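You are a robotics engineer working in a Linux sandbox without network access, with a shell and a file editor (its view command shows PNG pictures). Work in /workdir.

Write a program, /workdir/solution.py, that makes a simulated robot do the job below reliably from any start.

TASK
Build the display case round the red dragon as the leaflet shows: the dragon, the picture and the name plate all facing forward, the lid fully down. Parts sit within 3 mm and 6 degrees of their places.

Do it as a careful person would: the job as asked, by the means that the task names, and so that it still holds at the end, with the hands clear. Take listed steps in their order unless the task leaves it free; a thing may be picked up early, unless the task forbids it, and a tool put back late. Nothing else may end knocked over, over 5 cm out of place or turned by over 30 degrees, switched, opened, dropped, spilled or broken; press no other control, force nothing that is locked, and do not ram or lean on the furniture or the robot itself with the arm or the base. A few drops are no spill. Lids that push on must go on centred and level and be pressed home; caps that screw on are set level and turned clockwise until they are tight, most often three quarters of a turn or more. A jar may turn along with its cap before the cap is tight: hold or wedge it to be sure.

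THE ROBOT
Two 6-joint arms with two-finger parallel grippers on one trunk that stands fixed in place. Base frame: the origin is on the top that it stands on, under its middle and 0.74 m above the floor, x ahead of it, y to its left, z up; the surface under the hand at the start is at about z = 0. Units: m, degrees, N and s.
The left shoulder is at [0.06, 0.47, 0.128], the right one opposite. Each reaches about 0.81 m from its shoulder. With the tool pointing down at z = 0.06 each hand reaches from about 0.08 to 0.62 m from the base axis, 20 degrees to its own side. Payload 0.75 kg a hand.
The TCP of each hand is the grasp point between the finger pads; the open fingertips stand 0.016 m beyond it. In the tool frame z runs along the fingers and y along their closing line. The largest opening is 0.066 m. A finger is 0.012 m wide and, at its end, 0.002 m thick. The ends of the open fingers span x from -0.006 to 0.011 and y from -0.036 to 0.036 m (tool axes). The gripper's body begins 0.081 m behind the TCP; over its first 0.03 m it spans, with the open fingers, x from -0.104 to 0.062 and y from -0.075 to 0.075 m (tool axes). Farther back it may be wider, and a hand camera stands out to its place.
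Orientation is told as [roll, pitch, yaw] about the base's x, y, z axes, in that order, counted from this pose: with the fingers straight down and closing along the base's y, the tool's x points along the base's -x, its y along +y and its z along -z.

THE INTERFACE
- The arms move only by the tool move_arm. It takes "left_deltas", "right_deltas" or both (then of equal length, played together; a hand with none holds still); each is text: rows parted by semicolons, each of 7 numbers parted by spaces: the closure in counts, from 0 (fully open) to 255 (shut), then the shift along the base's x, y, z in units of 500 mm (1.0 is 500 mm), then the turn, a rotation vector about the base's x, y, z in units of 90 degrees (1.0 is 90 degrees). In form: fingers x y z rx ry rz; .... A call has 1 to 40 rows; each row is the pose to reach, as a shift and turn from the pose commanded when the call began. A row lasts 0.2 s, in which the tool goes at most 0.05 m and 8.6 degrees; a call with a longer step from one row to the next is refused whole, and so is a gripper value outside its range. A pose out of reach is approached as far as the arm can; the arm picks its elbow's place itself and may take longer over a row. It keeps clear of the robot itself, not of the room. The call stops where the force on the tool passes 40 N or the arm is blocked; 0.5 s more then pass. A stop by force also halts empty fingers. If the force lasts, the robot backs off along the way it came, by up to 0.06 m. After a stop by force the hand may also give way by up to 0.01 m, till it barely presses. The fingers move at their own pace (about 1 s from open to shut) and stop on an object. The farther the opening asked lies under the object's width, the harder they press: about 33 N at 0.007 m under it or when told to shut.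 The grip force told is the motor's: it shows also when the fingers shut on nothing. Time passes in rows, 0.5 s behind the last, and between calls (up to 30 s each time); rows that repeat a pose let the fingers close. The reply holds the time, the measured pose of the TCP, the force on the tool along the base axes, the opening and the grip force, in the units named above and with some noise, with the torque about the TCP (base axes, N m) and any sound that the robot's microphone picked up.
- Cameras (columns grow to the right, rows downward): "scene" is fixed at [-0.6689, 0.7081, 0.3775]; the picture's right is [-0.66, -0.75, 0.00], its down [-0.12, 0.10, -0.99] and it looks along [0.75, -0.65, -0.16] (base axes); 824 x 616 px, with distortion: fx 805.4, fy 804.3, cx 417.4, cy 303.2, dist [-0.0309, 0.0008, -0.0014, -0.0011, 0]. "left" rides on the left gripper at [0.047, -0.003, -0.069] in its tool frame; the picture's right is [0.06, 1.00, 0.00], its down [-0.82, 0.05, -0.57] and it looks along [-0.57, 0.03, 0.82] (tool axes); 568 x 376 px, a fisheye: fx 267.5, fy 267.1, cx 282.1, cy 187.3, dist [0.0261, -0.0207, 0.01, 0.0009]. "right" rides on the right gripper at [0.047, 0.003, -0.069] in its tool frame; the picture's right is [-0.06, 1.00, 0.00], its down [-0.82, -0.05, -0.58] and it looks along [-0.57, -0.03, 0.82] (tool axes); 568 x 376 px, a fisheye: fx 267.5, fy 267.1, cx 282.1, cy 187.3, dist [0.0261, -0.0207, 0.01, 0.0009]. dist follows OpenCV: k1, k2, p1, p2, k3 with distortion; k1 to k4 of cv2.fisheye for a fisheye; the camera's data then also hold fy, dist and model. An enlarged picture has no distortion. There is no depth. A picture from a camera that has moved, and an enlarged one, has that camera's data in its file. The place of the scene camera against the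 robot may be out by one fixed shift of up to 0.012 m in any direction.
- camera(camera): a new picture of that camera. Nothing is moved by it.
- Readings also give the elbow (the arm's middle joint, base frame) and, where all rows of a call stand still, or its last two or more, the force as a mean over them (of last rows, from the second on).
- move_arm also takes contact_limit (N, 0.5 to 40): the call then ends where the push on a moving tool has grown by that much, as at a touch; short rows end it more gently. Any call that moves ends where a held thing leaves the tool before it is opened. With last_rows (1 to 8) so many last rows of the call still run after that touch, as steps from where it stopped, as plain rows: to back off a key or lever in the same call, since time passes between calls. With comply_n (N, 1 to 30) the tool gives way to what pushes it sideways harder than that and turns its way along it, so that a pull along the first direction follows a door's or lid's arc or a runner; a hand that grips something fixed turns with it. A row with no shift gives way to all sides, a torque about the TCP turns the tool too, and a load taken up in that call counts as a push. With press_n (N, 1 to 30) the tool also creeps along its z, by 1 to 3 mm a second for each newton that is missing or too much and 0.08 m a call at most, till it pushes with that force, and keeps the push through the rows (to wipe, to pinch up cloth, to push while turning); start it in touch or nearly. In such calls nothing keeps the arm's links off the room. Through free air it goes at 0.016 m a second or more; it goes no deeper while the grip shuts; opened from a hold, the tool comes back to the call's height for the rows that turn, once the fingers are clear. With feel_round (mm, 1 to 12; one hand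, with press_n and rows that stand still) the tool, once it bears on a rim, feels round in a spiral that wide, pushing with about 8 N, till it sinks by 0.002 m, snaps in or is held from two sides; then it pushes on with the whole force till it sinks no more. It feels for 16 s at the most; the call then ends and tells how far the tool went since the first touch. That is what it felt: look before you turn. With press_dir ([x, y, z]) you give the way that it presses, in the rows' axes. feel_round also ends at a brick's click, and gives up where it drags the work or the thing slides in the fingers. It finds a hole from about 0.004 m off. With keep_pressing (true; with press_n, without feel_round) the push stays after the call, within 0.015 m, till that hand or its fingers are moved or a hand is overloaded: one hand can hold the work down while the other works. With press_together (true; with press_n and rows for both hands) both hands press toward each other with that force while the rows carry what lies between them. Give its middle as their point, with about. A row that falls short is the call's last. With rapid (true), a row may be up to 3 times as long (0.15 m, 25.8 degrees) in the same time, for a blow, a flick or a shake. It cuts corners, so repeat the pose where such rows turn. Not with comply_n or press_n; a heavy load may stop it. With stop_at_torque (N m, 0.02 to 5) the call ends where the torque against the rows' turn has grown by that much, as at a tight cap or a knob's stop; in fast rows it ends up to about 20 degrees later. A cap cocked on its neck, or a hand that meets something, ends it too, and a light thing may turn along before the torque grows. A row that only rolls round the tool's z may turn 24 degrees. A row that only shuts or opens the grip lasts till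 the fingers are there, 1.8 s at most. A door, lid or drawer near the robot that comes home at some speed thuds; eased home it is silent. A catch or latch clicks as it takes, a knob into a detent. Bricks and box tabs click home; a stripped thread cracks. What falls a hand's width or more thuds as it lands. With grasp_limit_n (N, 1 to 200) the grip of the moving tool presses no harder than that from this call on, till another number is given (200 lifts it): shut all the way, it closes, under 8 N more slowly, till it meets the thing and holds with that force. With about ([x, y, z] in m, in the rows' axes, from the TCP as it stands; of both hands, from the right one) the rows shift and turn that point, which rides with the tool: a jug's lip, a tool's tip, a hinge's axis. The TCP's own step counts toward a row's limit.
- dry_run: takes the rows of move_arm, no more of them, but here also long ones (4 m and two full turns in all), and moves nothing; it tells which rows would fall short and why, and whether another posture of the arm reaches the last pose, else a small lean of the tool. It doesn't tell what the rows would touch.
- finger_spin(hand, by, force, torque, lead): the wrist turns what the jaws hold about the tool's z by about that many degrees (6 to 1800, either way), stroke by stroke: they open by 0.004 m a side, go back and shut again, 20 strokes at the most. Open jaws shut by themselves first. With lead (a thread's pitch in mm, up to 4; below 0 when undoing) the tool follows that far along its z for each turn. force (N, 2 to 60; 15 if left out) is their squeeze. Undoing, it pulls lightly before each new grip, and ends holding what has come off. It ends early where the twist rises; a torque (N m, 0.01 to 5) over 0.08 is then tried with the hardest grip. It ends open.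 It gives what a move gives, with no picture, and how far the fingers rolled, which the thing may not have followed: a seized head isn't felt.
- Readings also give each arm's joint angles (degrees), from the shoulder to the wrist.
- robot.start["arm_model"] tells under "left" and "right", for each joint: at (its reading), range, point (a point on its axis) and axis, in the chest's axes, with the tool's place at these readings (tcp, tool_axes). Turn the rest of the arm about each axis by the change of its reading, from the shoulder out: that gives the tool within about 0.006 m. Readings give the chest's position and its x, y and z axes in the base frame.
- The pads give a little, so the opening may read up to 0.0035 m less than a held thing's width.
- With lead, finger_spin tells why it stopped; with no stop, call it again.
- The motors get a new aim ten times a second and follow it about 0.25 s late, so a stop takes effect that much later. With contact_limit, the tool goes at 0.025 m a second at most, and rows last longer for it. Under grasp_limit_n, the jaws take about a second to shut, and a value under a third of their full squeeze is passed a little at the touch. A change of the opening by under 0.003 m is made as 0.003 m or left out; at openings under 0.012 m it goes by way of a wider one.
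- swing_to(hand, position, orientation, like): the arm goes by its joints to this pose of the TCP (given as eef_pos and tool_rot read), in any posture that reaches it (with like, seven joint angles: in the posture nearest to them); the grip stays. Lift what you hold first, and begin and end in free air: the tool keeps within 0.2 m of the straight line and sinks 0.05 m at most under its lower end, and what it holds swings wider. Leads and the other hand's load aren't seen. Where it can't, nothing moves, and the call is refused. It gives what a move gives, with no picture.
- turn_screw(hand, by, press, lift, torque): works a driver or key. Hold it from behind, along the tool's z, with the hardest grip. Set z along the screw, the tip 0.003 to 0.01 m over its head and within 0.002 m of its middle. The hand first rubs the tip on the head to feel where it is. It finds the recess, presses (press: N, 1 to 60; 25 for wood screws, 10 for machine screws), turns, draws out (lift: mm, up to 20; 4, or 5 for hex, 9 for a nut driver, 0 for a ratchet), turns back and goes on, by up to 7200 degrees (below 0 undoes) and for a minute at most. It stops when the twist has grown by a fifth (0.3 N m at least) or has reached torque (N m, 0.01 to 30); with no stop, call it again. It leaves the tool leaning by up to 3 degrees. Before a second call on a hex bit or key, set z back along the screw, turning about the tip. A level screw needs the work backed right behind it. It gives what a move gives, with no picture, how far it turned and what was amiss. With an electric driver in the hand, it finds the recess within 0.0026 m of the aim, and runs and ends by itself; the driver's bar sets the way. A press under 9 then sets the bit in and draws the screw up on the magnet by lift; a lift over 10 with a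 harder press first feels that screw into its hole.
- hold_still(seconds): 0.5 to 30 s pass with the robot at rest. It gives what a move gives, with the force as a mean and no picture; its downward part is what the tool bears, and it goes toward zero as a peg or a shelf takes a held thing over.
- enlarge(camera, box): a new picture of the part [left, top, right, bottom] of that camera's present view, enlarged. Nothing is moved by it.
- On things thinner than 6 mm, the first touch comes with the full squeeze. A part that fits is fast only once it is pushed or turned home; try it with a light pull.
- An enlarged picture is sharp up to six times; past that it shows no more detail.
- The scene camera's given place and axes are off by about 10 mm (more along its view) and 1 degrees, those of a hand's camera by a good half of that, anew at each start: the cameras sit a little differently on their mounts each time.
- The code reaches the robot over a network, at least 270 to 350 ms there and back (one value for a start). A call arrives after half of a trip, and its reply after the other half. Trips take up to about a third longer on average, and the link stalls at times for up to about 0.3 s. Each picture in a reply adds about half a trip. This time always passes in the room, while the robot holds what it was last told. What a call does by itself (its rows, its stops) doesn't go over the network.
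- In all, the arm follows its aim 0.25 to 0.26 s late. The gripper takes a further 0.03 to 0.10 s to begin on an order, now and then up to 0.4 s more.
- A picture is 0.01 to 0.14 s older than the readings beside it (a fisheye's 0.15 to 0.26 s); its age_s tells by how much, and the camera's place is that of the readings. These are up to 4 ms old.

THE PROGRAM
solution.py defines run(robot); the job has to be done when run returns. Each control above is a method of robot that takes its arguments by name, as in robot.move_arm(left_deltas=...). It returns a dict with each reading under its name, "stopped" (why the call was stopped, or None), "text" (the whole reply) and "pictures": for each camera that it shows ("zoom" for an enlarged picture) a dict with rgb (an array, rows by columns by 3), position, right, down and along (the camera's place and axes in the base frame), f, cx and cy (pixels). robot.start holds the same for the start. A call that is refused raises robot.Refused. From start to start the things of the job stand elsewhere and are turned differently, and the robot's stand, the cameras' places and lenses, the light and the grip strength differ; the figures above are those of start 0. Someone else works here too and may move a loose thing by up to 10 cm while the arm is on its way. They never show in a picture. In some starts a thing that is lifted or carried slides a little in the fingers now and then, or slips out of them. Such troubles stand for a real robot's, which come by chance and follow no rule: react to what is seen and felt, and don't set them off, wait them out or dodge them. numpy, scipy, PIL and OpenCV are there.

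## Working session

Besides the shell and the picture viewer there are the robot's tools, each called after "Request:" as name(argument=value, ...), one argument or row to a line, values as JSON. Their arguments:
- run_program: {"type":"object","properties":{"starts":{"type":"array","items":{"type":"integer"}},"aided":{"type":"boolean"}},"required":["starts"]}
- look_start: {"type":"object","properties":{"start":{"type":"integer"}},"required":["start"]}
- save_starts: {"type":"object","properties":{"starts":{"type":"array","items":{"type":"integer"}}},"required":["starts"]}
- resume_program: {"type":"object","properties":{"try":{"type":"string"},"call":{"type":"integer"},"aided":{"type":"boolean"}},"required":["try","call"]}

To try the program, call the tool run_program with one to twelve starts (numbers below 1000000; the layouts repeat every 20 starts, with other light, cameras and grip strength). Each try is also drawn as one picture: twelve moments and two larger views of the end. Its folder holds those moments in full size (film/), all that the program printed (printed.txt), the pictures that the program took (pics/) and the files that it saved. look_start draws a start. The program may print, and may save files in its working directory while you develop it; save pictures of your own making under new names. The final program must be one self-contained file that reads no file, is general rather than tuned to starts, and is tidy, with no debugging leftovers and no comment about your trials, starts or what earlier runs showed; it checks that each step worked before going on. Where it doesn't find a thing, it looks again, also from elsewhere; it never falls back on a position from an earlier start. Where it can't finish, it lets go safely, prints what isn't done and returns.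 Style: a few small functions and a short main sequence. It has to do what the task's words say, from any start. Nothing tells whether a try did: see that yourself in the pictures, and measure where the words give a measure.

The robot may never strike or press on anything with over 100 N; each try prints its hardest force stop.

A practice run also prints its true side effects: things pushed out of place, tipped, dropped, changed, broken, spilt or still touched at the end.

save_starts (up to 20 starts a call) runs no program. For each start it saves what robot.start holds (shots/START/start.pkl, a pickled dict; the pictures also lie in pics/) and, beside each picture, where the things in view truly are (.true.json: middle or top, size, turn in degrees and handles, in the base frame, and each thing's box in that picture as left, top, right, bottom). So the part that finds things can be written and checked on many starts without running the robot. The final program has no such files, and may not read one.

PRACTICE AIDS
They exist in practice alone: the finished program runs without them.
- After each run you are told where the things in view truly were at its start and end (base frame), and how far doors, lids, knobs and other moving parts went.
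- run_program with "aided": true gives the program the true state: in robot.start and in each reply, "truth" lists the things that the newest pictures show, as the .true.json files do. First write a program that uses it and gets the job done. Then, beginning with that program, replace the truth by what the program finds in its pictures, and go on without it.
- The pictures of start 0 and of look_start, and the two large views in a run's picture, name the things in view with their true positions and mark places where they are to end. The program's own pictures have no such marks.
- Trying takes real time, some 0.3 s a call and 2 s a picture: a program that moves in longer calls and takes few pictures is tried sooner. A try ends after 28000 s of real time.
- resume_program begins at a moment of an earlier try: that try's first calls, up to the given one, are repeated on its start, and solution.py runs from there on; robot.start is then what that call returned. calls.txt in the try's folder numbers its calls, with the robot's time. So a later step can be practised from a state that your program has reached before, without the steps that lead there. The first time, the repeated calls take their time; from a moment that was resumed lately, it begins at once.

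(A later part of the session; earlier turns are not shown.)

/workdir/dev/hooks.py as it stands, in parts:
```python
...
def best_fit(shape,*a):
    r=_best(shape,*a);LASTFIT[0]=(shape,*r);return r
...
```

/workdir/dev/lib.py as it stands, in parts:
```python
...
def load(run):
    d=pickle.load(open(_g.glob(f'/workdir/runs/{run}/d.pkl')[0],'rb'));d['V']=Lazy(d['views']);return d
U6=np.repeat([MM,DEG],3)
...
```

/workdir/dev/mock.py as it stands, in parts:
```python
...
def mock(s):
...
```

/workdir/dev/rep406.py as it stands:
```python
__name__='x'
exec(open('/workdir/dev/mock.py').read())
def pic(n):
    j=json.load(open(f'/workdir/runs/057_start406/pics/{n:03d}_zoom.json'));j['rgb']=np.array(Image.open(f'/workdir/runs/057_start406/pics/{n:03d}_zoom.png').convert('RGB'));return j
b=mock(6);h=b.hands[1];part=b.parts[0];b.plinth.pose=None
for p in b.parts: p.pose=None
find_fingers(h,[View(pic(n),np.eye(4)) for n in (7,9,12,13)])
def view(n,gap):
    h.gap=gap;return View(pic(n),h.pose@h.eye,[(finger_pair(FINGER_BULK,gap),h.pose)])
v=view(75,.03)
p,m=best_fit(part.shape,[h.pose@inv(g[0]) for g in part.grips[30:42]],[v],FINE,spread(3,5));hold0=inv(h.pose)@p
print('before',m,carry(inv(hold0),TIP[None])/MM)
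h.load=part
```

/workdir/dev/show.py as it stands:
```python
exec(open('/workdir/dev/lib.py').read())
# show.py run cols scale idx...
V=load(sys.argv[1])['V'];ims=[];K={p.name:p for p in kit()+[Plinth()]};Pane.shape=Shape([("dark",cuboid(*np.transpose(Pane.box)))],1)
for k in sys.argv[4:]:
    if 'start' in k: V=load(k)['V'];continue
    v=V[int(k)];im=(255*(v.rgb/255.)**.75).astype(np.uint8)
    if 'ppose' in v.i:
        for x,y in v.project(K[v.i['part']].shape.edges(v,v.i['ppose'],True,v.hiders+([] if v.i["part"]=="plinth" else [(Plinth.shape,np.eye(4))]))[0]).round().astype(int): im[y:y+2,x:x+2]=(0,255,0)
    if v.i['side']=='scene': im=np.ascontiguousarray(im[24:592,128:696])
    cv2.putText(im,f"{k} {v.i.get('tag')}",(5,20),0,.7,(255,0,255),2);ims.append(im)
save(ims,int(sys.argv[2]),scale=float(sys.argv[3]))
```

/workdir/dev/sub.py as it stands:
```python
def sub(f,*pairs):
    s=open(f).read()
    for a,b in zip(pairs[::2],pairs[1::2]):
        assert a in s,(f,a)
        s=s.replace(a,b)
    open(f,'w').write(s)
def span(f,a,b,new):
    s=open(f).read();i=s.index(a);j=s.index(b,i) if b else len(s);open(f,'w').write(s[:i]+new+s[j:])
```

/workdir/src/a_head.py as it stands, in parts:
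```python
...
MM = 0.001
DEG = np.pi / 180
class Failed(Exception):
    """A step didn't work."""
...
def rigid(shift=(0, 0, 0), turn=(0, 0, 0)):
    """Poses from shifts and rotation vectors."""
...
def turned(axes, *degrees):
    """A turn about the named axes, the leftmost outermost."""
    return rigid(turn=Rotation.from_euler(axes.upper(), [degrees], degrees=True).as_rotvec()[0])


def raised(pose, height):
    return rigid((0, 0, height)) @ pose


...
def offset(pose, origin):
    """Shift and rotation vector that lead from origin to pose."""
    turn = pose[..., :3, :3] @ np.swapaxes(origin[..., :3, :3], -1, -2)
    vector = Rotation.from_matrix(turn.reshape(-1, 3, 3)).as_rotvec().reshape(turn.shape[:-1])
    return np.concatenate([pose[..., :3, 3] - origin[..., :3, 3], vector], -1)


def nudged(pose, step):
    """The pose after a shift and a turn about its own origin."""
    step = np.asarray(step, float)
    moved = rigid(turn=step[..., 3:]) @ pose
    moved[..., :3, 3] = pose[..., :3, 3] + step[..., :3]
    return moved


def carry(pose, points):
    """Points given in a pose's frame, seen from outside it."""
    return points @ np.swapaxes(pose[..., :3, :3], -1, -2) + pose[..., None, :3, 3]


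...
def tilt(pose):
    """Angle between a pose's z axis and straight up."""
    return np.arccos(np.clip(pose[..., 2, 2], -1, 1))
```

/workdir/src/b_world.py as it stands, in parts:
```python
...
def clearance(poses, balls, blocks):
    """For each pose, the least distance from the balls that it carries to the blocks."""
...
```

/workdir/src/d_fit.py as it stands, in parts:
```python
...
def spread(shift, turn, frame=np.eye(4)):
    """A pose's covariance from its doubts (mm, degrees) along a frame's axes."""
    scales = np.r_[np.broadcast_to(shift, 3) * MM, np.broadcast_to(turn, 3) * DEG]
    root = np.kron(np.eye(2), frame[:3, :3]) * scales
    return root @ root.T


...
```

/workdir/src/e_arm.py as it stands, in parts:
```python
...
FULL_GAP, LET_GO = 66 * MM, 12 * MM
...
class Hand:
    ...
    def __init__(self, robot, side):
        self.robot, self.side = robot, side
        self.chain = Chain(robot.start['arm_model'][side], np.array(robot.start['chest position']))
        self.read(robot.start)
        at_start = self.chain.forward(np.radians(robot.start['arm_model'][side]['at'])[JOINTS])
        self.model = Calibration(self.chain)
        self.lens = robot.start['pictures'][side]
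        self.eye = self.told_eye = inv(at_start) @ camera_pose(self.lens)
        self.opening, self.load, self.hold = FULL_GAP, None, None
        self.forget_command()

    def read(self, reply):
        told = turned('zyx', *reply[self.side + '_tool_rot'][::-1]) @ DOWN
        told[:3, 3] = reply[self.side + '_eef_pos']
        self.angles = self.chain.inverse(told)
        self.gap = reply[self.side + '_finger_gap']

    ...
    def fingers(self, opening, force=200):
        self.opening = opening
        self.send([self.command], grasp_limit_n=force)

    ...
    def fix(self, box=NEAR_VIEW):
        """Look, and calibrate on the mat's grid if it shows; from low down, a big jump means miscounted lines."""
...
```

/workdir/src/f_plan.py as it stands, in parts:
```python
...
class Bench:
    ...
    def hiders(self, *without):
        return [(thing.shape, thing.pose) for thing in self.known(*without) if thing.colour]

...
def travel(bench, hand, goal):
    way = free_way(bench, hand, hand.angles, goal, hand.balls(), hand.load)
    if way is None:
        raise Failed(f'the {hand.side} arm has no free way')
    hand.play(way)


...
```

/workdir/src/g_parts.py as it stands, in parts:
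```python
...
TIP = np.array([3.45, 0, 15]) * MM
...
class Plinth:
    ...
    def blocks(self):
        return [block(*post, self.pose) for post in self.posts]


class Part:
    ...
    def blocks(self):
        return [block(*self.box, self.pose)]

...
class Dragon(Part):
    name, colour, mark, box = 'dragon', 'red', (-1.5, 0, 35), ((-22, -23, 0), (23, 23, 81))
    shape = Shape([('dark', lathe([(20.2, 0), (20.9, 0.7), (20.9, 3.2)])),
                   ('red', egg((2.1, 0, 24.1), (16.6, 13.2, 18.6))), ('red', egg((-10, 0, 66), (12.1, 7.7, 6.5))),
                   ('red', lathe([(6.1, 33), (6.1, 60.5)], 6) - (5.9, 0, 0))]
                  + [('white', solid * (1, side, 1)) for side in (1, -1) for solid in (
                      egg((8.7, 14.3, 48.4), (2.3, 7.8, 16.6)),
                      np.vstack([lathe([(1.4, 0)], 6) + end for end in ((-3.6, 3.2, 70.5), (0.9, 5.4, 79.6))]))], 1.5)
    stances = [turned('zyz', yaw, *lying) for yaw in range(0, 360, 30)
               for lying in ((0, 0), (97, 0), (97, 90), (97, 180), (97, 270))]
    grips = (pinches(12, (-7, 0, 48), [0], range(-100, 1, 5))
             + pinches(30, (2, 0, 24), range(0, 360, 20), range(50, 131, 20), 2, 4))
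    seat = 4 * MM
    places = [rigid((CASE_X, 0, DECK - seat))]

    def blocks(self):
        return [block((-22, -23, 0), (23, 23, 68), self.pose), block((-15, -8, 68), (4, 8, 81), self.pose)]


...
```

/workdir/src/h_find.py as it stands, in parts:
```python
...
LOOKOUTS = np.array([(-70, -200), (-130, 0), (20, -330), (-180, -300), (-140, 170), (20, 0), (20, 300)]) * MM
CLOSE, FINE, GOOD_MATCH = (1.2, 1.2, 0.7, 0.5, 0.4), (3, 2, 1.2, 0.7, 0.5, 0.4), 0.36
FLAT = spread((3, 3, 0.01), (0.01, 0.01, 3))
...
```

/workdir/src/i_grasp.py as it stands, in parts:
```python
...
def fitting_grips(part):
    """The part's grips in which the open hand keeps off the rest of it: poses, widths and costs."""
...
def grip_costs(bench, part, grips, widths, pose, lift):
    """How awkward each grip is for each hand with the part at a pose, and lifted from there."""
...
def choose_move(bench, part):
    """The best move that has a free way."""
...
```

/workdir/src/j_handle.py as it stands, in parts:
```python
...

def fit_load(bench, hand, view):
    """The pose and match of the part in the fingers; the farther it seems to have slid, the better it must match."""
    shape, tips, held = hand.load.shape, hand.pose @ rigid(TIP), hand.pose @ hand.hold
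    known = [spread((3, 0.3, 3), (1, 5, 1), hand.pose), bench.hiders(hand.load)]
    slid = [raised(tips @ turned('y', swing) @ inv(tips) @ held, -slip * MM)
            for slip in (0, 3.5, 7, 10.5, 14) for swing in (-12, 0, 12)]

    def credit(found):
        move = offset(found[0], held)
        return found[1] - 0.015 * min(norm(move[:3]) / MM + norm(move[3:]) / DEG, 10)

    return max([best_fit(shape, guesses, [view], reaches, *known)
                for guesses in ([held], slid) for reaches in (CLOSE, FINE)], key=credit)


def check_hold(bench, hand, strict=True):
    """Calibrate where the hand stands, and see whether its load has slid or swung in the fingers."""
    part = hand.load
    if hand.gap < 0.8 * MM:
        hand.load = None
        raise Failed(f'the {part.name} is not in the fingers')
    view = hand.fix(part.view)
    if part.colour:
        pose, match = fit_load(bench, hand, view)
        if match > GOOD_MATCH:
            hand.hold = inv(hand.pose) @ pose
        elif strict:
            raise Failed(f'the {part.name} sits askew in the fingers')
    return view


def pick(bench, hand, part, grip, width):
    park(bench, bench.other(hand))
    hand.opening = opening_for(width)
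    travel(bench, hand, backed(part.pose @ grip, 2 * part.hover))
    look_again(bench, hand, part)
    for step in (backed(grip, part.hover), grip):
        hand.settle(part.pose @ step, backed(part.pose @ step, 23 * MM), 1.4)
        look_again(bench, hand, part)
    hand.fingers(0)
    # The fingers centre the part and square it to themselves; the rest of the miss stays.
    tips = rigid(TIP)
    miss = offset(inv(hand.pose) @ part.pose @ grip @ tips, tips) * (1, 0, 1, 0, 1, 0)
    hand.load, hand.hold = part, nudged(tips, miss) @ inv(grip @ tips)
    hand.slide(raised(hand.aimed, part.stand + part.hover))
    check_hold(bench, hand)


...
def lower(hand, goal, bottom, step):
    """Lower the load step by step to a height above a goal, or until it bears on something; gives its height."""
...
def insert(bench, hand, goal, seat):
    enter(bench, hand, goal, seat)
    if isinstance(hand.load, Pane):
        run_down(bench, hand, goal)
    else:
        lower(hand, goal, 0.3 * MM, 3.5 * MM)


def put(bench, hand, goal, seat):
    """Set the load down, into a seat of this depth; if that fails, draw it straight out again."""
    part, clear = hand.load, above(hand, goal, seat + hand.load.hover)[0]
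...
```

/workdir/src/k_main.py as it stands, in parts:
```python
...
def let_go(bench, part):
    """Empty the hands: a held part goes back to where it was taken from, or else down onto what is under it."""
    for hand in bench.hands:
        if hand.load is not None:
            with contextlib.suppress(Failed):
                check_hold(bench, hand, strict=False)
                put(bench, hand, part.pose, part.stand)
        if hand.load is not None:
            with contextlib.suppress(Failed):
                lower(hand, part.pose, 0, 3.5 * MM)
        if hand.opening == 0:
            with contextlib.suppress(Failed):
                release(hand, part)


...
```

View /tmp/a.png

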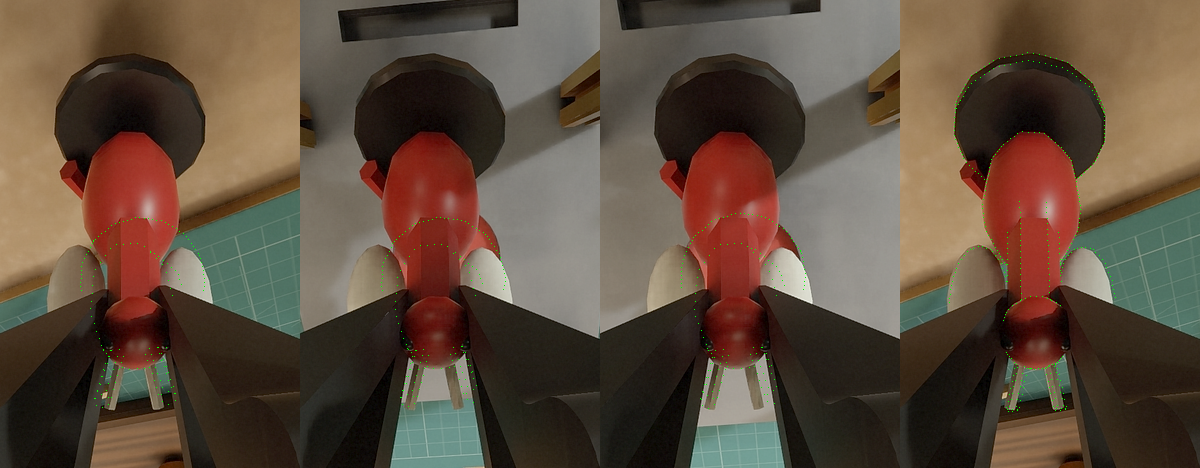

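```bash
cd /workdir; python - <<'E'
import glob,re,numpy as np,collections
M=collections.defaultdict(list)
for f in sorted(glob.glob('runs/0[2-5]*/log.txt')):
    if int(f[5:8])<25: continue
    for l in open(f):
        w=l.split()
        if not w or 'RAISED' in l: continue
        if w[0]=='choose_move': nm=w[3]+re.findall(r'\] ([\d.]+) \[',l)[0]
        if w[0] in('check_hold','look_again') and nm[:3] in('dra','nam','lid'): M[w[0],nm].append((float(re.search(r' m([\d.]+)',l)[1]),f[5:8]+'_'+f.split('start')[1][:-8]+w[2]))
for k,v in sorted(M.items()): v.sort();print(k,len(v),np.percentile([a for a,_ in v],[5,50]).round(2),v[:5])
E
```

```text
('check_hold', 'dragon0.012') 332 [0.67 0.76] [(0.62, '042_12v38'), (0.63, '054_10v38'), (0.63, '054_12v34'), (0.65, '025_12v34'), (0.65, '025_12v36')]
('check_hold', 'dragon0.03') 3 [0.74 0.79] [(0.74, '055_305v46'), (0.79, '055_305v47'), (0.8, '055_305v48')]
('check_hold', 'lid0.022') 195 [0.69 0.81] [(0.39, '056_314v93'), (0.64, '025_3v119'), (0.65, '043_3v102'), (0.67, '025_11v169'), (0.67, '025_11v171')]
('check_hold', 'name0.007') 21 [0.84 0.88] [(0.82, '043_17v50'), (0.84, '043_17v49'), (0.84, '056_317v48'), (0.85, '027_27v46'), (0.85, '043_17v47')]
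('check_hold', 'name0.024') 3 [0.77 0.79] [(0.77, '056_312v63'), (0.79, '056_312v65'), (0.8, '056_312v64')]
('check_hold', 'name0.056') 536 [0.85 0.93] [(0.51, '029_14v44'), (0.53, '025_4v47'), (0.7, '042_105v50'), (0.78, '056_310v47'), (0.8, '052_1v42')]
('look_again', 'dragon0.012') 267 [0.6  0.71] [(0.54, '055_305v31'), (0.55, '052_105v37'), (0.56, '042_105v35'), (0.57, '043_105v33'), (0.57, '055_305v32')]
('look_again', 'dragon0.03') 3 [0.52 0.54] [(0.52, '055_305v45'), (0.54, '055_305v44'), (0.55, '055_305v43')]
('look_again', 'lid0.022') 198 [0.73 0.8 ] [(0.67, '025_7v93'), (0.69, '025_2v87'), (0.69, '027_27v95'), (0.69, '055_309v109'), (0.71, '027_27v96')]
('look_again', 'name0.007') 21 [0.7  0.85] [(0.7, '056_317v43'), (0.7, '056_317v44'), (0.7, '056_317v45'), (0.75, '027_27v41'), (0.8, '027_27v42')]
('look_again', 'name0.024') 6 [0.32 0.5 ] [(0.32, '053_14v51'), (0.32, '053_14v52'), (0.36, '053_14v53'), (0.63, '056_312v60'), (0.63, '056_312v61')]
('look_again', 'name0.056') 545 [0.63 0.75] [(0.44, '052_1v51'), (0.51, '054_12v71'), (0.57, '025_1v40'), (0.57, '052_1v40'), (0.57, '053_18v45')]
```

```bash
cd /workdir; sh dev/lg 056_start314 | grep -v settle | sed -n '/choose_move.* lid/,$p' | cut -c1-130; python dev/show.py 056_start314 4 0.6 92 93 94 029_start14 44
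```

```text
 choose_move c405 v88 lid right [-0 -0 19 0 -0 -120] 0.022 [10.1 -0 130 0 -0 -90 ] 0.008
 travel c406 v88 [-0 1 1]
 L c407 v89 loc1 j1.1 m0.80 [31.1 -160 8.1 -0.1 -0 88 ] 
 L c410 v90 loc1 j0.5 m0.83 [31.1 -160 8.1 -0 -0.1 88 ] 
 L c413 v91 loc1 j0.5 m0.85 [31.1 -160 8 -0 -0.1 88 ] 
 H c416 v92 loc1 j0.7 m0.81 at [30.9 -160 31.6 0.1 0.2 88.1] tip [0.5 0.8 18.3] gap 21.1 
 pick c416 v92
 travel c417 v92 [0 -1 2]
 H c418 v93 loc1 j0.4 m0.39 at [11.1 -0.7 159 -0.1 0.8 -86.3] tip [0.1 0.1 23.4] gap 20.8 
 headroom c418 v93 0
 H c424 v94 loc1 j0.7 m0.88 at [10.5 -0.6 144.9 0.4 -1.1 -86.3] tip [0.6 0.7 25.4] gap 20.8 
 lower c432 v94 -0.1,0.3,-0.0@11.4 -0.0,0.3,-0.0@8.1 0.0,0.7,-0.0@6.2 -0.2,0.1,-0.0@2.9
 enter c432 v94
 lower c433 v94 0.1,0.5,-0.0@-0.2
 put c435 v94
 inspect c439 v96 lid True [10 -0 161] m0.78 [10 0.2 130 -0.1 0.1 -89.9] 
 locate c439 v96 lid [10 0.2 130 -0.1 0.1 -89.9]
 travel c440 v96 [-3 1 3]
```

View /tmp/a.png

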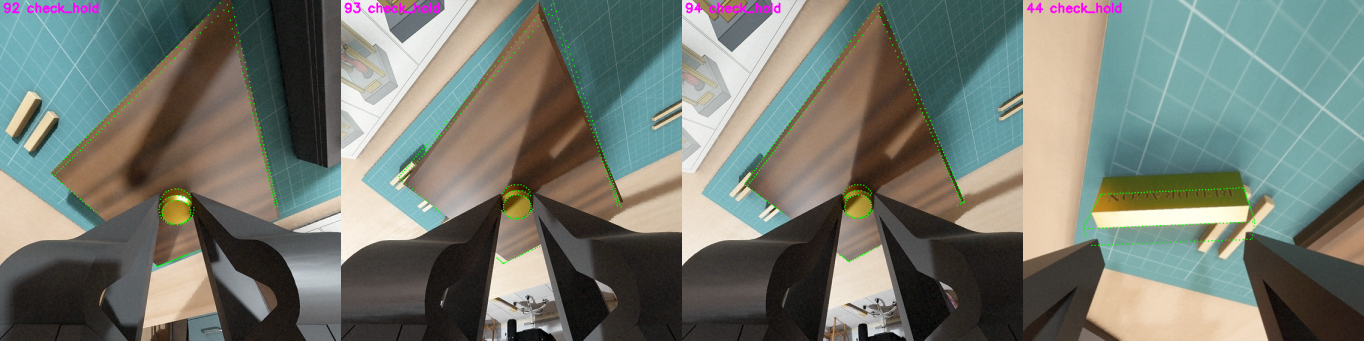

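```bash
cd /workdir; python - <<'E'
import sys;sys.path.insert(0,'dev')
from sub import *
span('src/j_handle.py','def fit_load(bench, hand, view):','def pick(','''def fit_load(bench, hand, view):
    """The pose and match of the part in the fingers; the farther it seems to have slid, the better it must match."""
    shape, tips, held = hand.load.shape, hand.pose @ rigid(TIP), hand.pose @ hand.hold
    known = [spread((3, 0.3, 3), (1, 5, 1), hand.pose), bench.hiders(hand.load)]

    def credit(found):
        move = offset(found[0], held)
        return found[1] - 0.015 * min(norm(move[:3]) / MM + norm(move[3:]) / DEG, 10)

    def fits(guesses):
        return [best_fit(shape, guesses, [view], reaches, *known) for reaches in (CLOSE, FINE)]

    best = max(fits([held]), key=credit)
    for swings in ((-12, 0, 12), (-48, -36, -24, 24, 36, 48)):
        best = max(best, *fits([raised(tips @ turned('y', swing) @ inv(tips) @ held, -slip * MM)
                                for slip in (0, 3.5, 7, 10.5, 14) for swing in swings]), key=credit)
        best = max(best, *fits([best[0]]), key=credit)
        if best[1] > SURE_MATCH:
            break
    return best


def check_hold(bench, hand, strict=True):
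    """Calibrate where the hand stands, and see whether its load has slid or swung in the fingers."""
    part = hand.load
    if hand.gap < 0.8 * MM:
        hand.load = None
        raise Failed(f'the {part.name} is not in the fingers')
    view = hand.fix(part.view)
    if part.colour:
        pose, match = fit_load(bench, hand, view)
        if match > SURE_MATCH:
            hand.hold = inv(hand.pose) @ pose
        if strict and (match <= SURE_MATCH or norm(offset(hand.hold, inv(hand.grip))[3:]) > 20 * DEG):
            raise Failed(f'the {part.name} sits askew in the fingers')
    return view


''')
sub('src/j_handle.py','hand.load, hand.hold = part, nudged(tips, miss) @ inv(grip @ tips)','hand.load, hand.grip, hand.hold = part, grip, nudged(tips, miss) @ inv(grip @ tips)',
'''        lower(hand, goal, 0.3 * MM, 3.5 * MM)
''','''        lower(hand, goal, 0.3 * MM, 3.5 * MM)
        check_hold(bench, hand, strict=False)
        if tilt(hand.pose @ hand.hold) > 12 * DEG:
            raise Failed(f'the {hand.load.name} has tipped in the fingers')
''')
sub('src/e_arm.py','self.opening, self.load, self.hold = FULL_GAP, None, None','self.opening, self.load, self.grip, self.hold = FULL_GAP, None, None, None')
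sub('src/h_find.py','CLOSE, FINE, GOOD_MATCH = (1.2, 1.2, 0.7, 0.5, 0.4), (3, 2, 1.2, 0.7, 0.5, 0.4), 0.36','CLOSE, FINE = (1.2, 1.2, 0.7, 0.5, 0.4), (3, 2, 1.2, 0.7, 0.5, 0.4)\nGOOD_MATCH, SURE_MATCH = 0.36, 0.54')
sub('src/k_main.py','''        if hand.load is not None:
            with contextlib.suppress(Failed):
                lower(''','''        if hand.load is not None:
            with contextlib.suppress(Failed):
                travel(bench, hand, raised(part.pose @ hand.grip, part.stand + part.hover))
            with contextlib.suppress(Failed):
                lower(''',
'''a held part goes back to where it was taken from, or else down onto what is under it.''','''a held part goes back to where it was taken from, as it was or else as it hangs.''')
sub('src/g_parts.py','''    seat = 4 * MM
''','''    rests = [np.eye(4)] + [rigid((0, 0, 21 * MM)) @ turned('yz', 98, roll) for roll in (0, 120, 240)]
    seat = 4 * MM
''')
E
cat > /tmp/t.py <<'E'
exec(open('/workdir/dev/rep406.py').read())
h.hold=hold0;ims=[]
for n in (79,82,89):
    h.hold=hold0
    v=view(n,.011);t=time.time();p,m=fit_load(b,h,v);h.hold=inv(h.pose)@p;print(n,round(m,2),carry(inv(h.hold),TIP[None])/MM,offset(h.hold,hold0)/U6,time.time()-t)
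pts=np.vstack([x.points for x in Dragon.shape.hulls])
for r in Dragon.rests: print([round(carry(r,x.points)[:,2].min()/MM,1) for x in Dragon.shape.hulls])
E
python /tmp/t.py
cat > dev/cover2.py <<'E'
__name__='x'
exec(open('/workdir/dev/mock.py').read())
rng=np.random.default_rng(1);pts=np.vstack([x.points for x in Dragon.shape.hulls])
def chain(b,p):
    o=[]
    for k in range(4):
        try: h,g,w,goal,seat=choose_move(b,p)
        except Failed: return o+['FAIL']
        o.append(f'{h.side[0]}{w/MM:.0f}t{tilt(goal)/DEG:.0f}');p.pose=goal
        if seat: return o
    return o+['LOOP']
for k in range(int(sys.argv[1])):
    s=[6,0,1,2,3,4,5,7,10][k%9];b=mock(s);p=b.parts[0]
    while True:
        yaw,r=(2,1) if k==0 else (rng.uniform(0,360),rng.integers(1,4))
        p.pose=rigid((.01,0,.038))@turned('z',yaw)@rigid((-.046 if k==0 else rng.uniform(-.05,.02),0,0))@Dragon.rests[r]
        if clearance(p.pose,np.c_[pts,0*pts[:,0]],b.blocks(b.hands[0],p))>0: break
    G=list(fitting_grips(p));n=np.isfinite(grip_costs(b,p,G[0],G[1],p.pose,p.hover)).sum();t=time.time()
    print(s,round(yaw),r,(p.pose[:2,3]/MM).round(),n,*chain(b,p),f'{time.time()-t:.0f}s',flush=True)
E
python dev/cover2.py 20
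```

```text
before 0.7274590290418381 [[-6.71 -0.1  46.44]]
79 0.79 [[-3.26  0.26 56.68]] [35.5  -0.32 -0.29  2.42 33.59  7.58] 2.096895456314087
82 0.76 [[-3.36  0.28 56.81]] [35.53 -0.39 -0.13  2.5  33.59  7.65] 2.0117433071136475
89 0.76 [[-3.42  0.27 56.74]] [35.53 -0.35 -0.21  2.44 33.72  7.58] 1.9858317375183105
[np.float64(0.0), np.float64(5.5), np.float64(59.5), np.float64(33.0), np.float64(31.8), np.float64(70.5), np.float64(31.8), np.float64(70.5)]
[np.float64(-0.1), np.float64(-0.1), np.float64(10.3), np.float64(13.2), np.float64(2.5), np.float64(7.8), np.float64(2.5), np.float64(7.8)]
[np.float64(0.0), np.float64(4.7), np.float64(-2.0), np.float64(4.4), np.float64(23.8), np.float64(10.9), np.float64(-0.8), np.float64(4.5)]
[np.float64(0.0), np.float64(4.7), np.float64(-2.0), np.float64(4.4), np.float64(-0.8), np.float64(4.5), np.float64(23.8), np.float64(10.9)]
6 2 1 [-36.  -2.] 15 l12t0 l12t0 3s
0 184 3 [50.  3.] 5 r30t98 r30t0 r12t0 7s
1 342 3 [-17.   9.] 1 l30t98 l30t0 l12t0 8s
2 152 1 [ 29. -10.] 7 r12t98 r12t0 4s
3 198 3 [56. 15.] 5 r30t98 r30t0 r12t0 7s
4 271 3 [ 9. 27.] 4 r30t98 r30t0 r12t0 7s
5 284 2 [ 3. 28.] 3 r30t98 l30t0 l12t0 7s
7 163 3 [31. -6.] 3 r30t98 r30t0 r12t0 7s
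10 73 1 [  1. -30.] 4 l12t98 r12t0 4s
6 270 1 [10. 16.] 41 r12t0 0s
0 353 1 [27. -2.] 2 r30t98 r12t0 4s
1 261 1 [15. 30.] 6 l12t98 l12t0 4s
2 58 2 [20. 15.] 0 FAIL 3s
3 186 1 [16.  1.] 25 r12t0 0s
4 280 1 [9. 7.] 2 r12t0 3s
5 330 2 [-1.  6.] 1 r30t98 r30t0 l12t0 7s
7 165 1 [ 54. -12.] 10 r12t0 r12t0 3s
10 94 3 [9. 9.] 0 FAIL 3s
6 183 3 [ 7. -0.] 0 FAIL 3s
0 246 3 [25. 33.] 2 r30t98 r30t0 r12t0 7s
```

```bash
cd /workdir && ls && wc -l src/*.py && diff <(cat src/*.py) bak/final_C.py
```

```text
bak
dev
pics
runs
shots
solution.py
src
start0
   79 src/a_head.py
   50 src/b_world.py
  150 src/c_view.py
  140 src/d_fit.py
  260 src/e_arm.py
  151 src/f_plan.py
  128 src/g_parts.py
  196 src/h_find.py
   72 src/i_grasp.py
  193 src/j_handle.py
   67 src/k_main.py
 1486 total
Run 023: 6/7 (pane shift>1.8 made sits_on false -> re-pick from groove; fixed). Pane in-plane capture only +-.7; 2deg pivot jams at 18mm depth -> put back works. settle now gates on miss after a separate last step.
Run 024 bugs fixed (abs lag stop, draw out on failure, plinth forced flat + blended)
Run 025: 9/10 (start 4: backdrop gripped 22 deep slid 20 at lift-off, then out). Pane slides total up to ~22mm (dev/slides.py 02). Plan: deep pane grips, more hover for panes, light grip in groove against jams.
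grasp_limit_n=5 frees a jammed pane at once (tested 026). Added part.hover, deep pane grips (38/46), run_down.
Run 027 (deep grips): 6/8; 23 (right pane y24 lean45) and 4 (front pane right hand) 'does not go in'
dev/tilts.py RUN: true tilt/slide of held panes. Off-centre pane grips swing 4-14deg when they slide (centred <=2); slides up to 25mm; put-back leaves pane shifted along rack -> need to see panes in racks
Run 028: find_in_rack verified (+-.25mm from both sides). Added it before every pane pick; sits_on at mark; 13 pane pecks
Run 029: 8/8 aided (4,23,24,11,6,8,13,14). Next: tidy + unaided final
solution.py = final build A (cat src). Run 030: first unaided (100,101,102,105,107,109,112,115,116,119)
Run 030 (final A unaided): 9/10; 105 failed (plate: 3 slips, looped through stopovers until tries ran out)
Run 031: 105 aided dev build OK (not deterministic); right pane put-back + retry worked
541c541
<         self.opening, self.load, self.grip, self.hold = FULL_GAP, None, None, None
---
>         self.opening, self.load, self.hold = FULL_GAP, None, None
903d902
<     rests = [np.eye(4)] + [rigid((0, 0, 21 * MM)) @ turned('yz', 98, roll) for roll in (0, 120, 240)]
962,963c961
< CLOSE, FINE = (1.2, 1.2, 0.7, 0.5, 0.4), (3, 2, 1.2, 0.7, 0.5, 0.4)
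< GOOD_MATCH, SURE_MATCH = 0.36, 0.54
---
> CLOSE, FINE, GOOD_MATCH = (1.2, 1.2, 0.7, 0.5, 0.4), (3, 2, 1.2, 0.7, 0.5, 0.4), 0.36
1241a1240,1241
>     slid = [raised(tips @ turned('y', swing) @ inv(tips) @ held, -slip * MM)
>             for slip in (0, 3.5, 7, 10.5, 14) for swing in (-12, 0, 12)]
1247,1257c1247,1248
<     def fits(guesses):
<         return [best_fit(shape, guesses, [view], reaches, *known) for reaches in (CLOSE, FINE)]
< 
<     best = max(fits([held]), key=credit)
<     for swings in ((-12, 0, 12), (-48, -36, -24, 24, 36, 48)):
<         best = max(best, *fits([raised(tips @ turned('y', swing) @ inv(tips) @ held, -slip * MM)
<                                 for slip in (0, 3.5, 7, 10.5, 14) for swing in swings]), key=credit)
<         best = max(best, *fits([best[0]]), key=credit)
<         if best[1] > SURE_MATCH:
<             break
<     return best
---
>     return max([best_fit(shape, guesses, [view], reaches, *known)
>                 for guesses in ([held], slid) for reaches in (CLOSE, FINE)], key=credit)
1269c1260
<         if match > SURE_MATCH:
---
>         if match > GOOD_MATCH:
1271c1262
<         if strict and (match <= SURE_MATCH or norm(offset(hand.hold, inv(hand.grip))[3:]) > 20 * DEG):
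---
>         elif strict:
1288c1279
<     hand.load, hand.grip, hand.hold = part, grip, nudged(tips, miss) @ inv(grip @ tips)
---
>     hand.load, hand.hold = part, nudged(tips, miss) @ inv(grip @ tips)
1389,1391d1379
<         check_hold(bench, hand, strict=False)
<         if tilt(hand.pose @ hand.hold) > 12 * DEG:
<             raise Failed(f'the {hand.load.name} has tipped in the fingers')
1423c1411
<     """Empty the hands: a held part goes back to where it was taken from, as it was or else as it hangs."""
---
>     """Empty the hands: a held part goes back to where it was taken from, or else down onto what is under it."""
1430,1431d1417
<             with contextlib.suppress(Failed):
<                 travel(bench, hand, raised(part.pose @ hand.grip, part.stand + part.hover))
```

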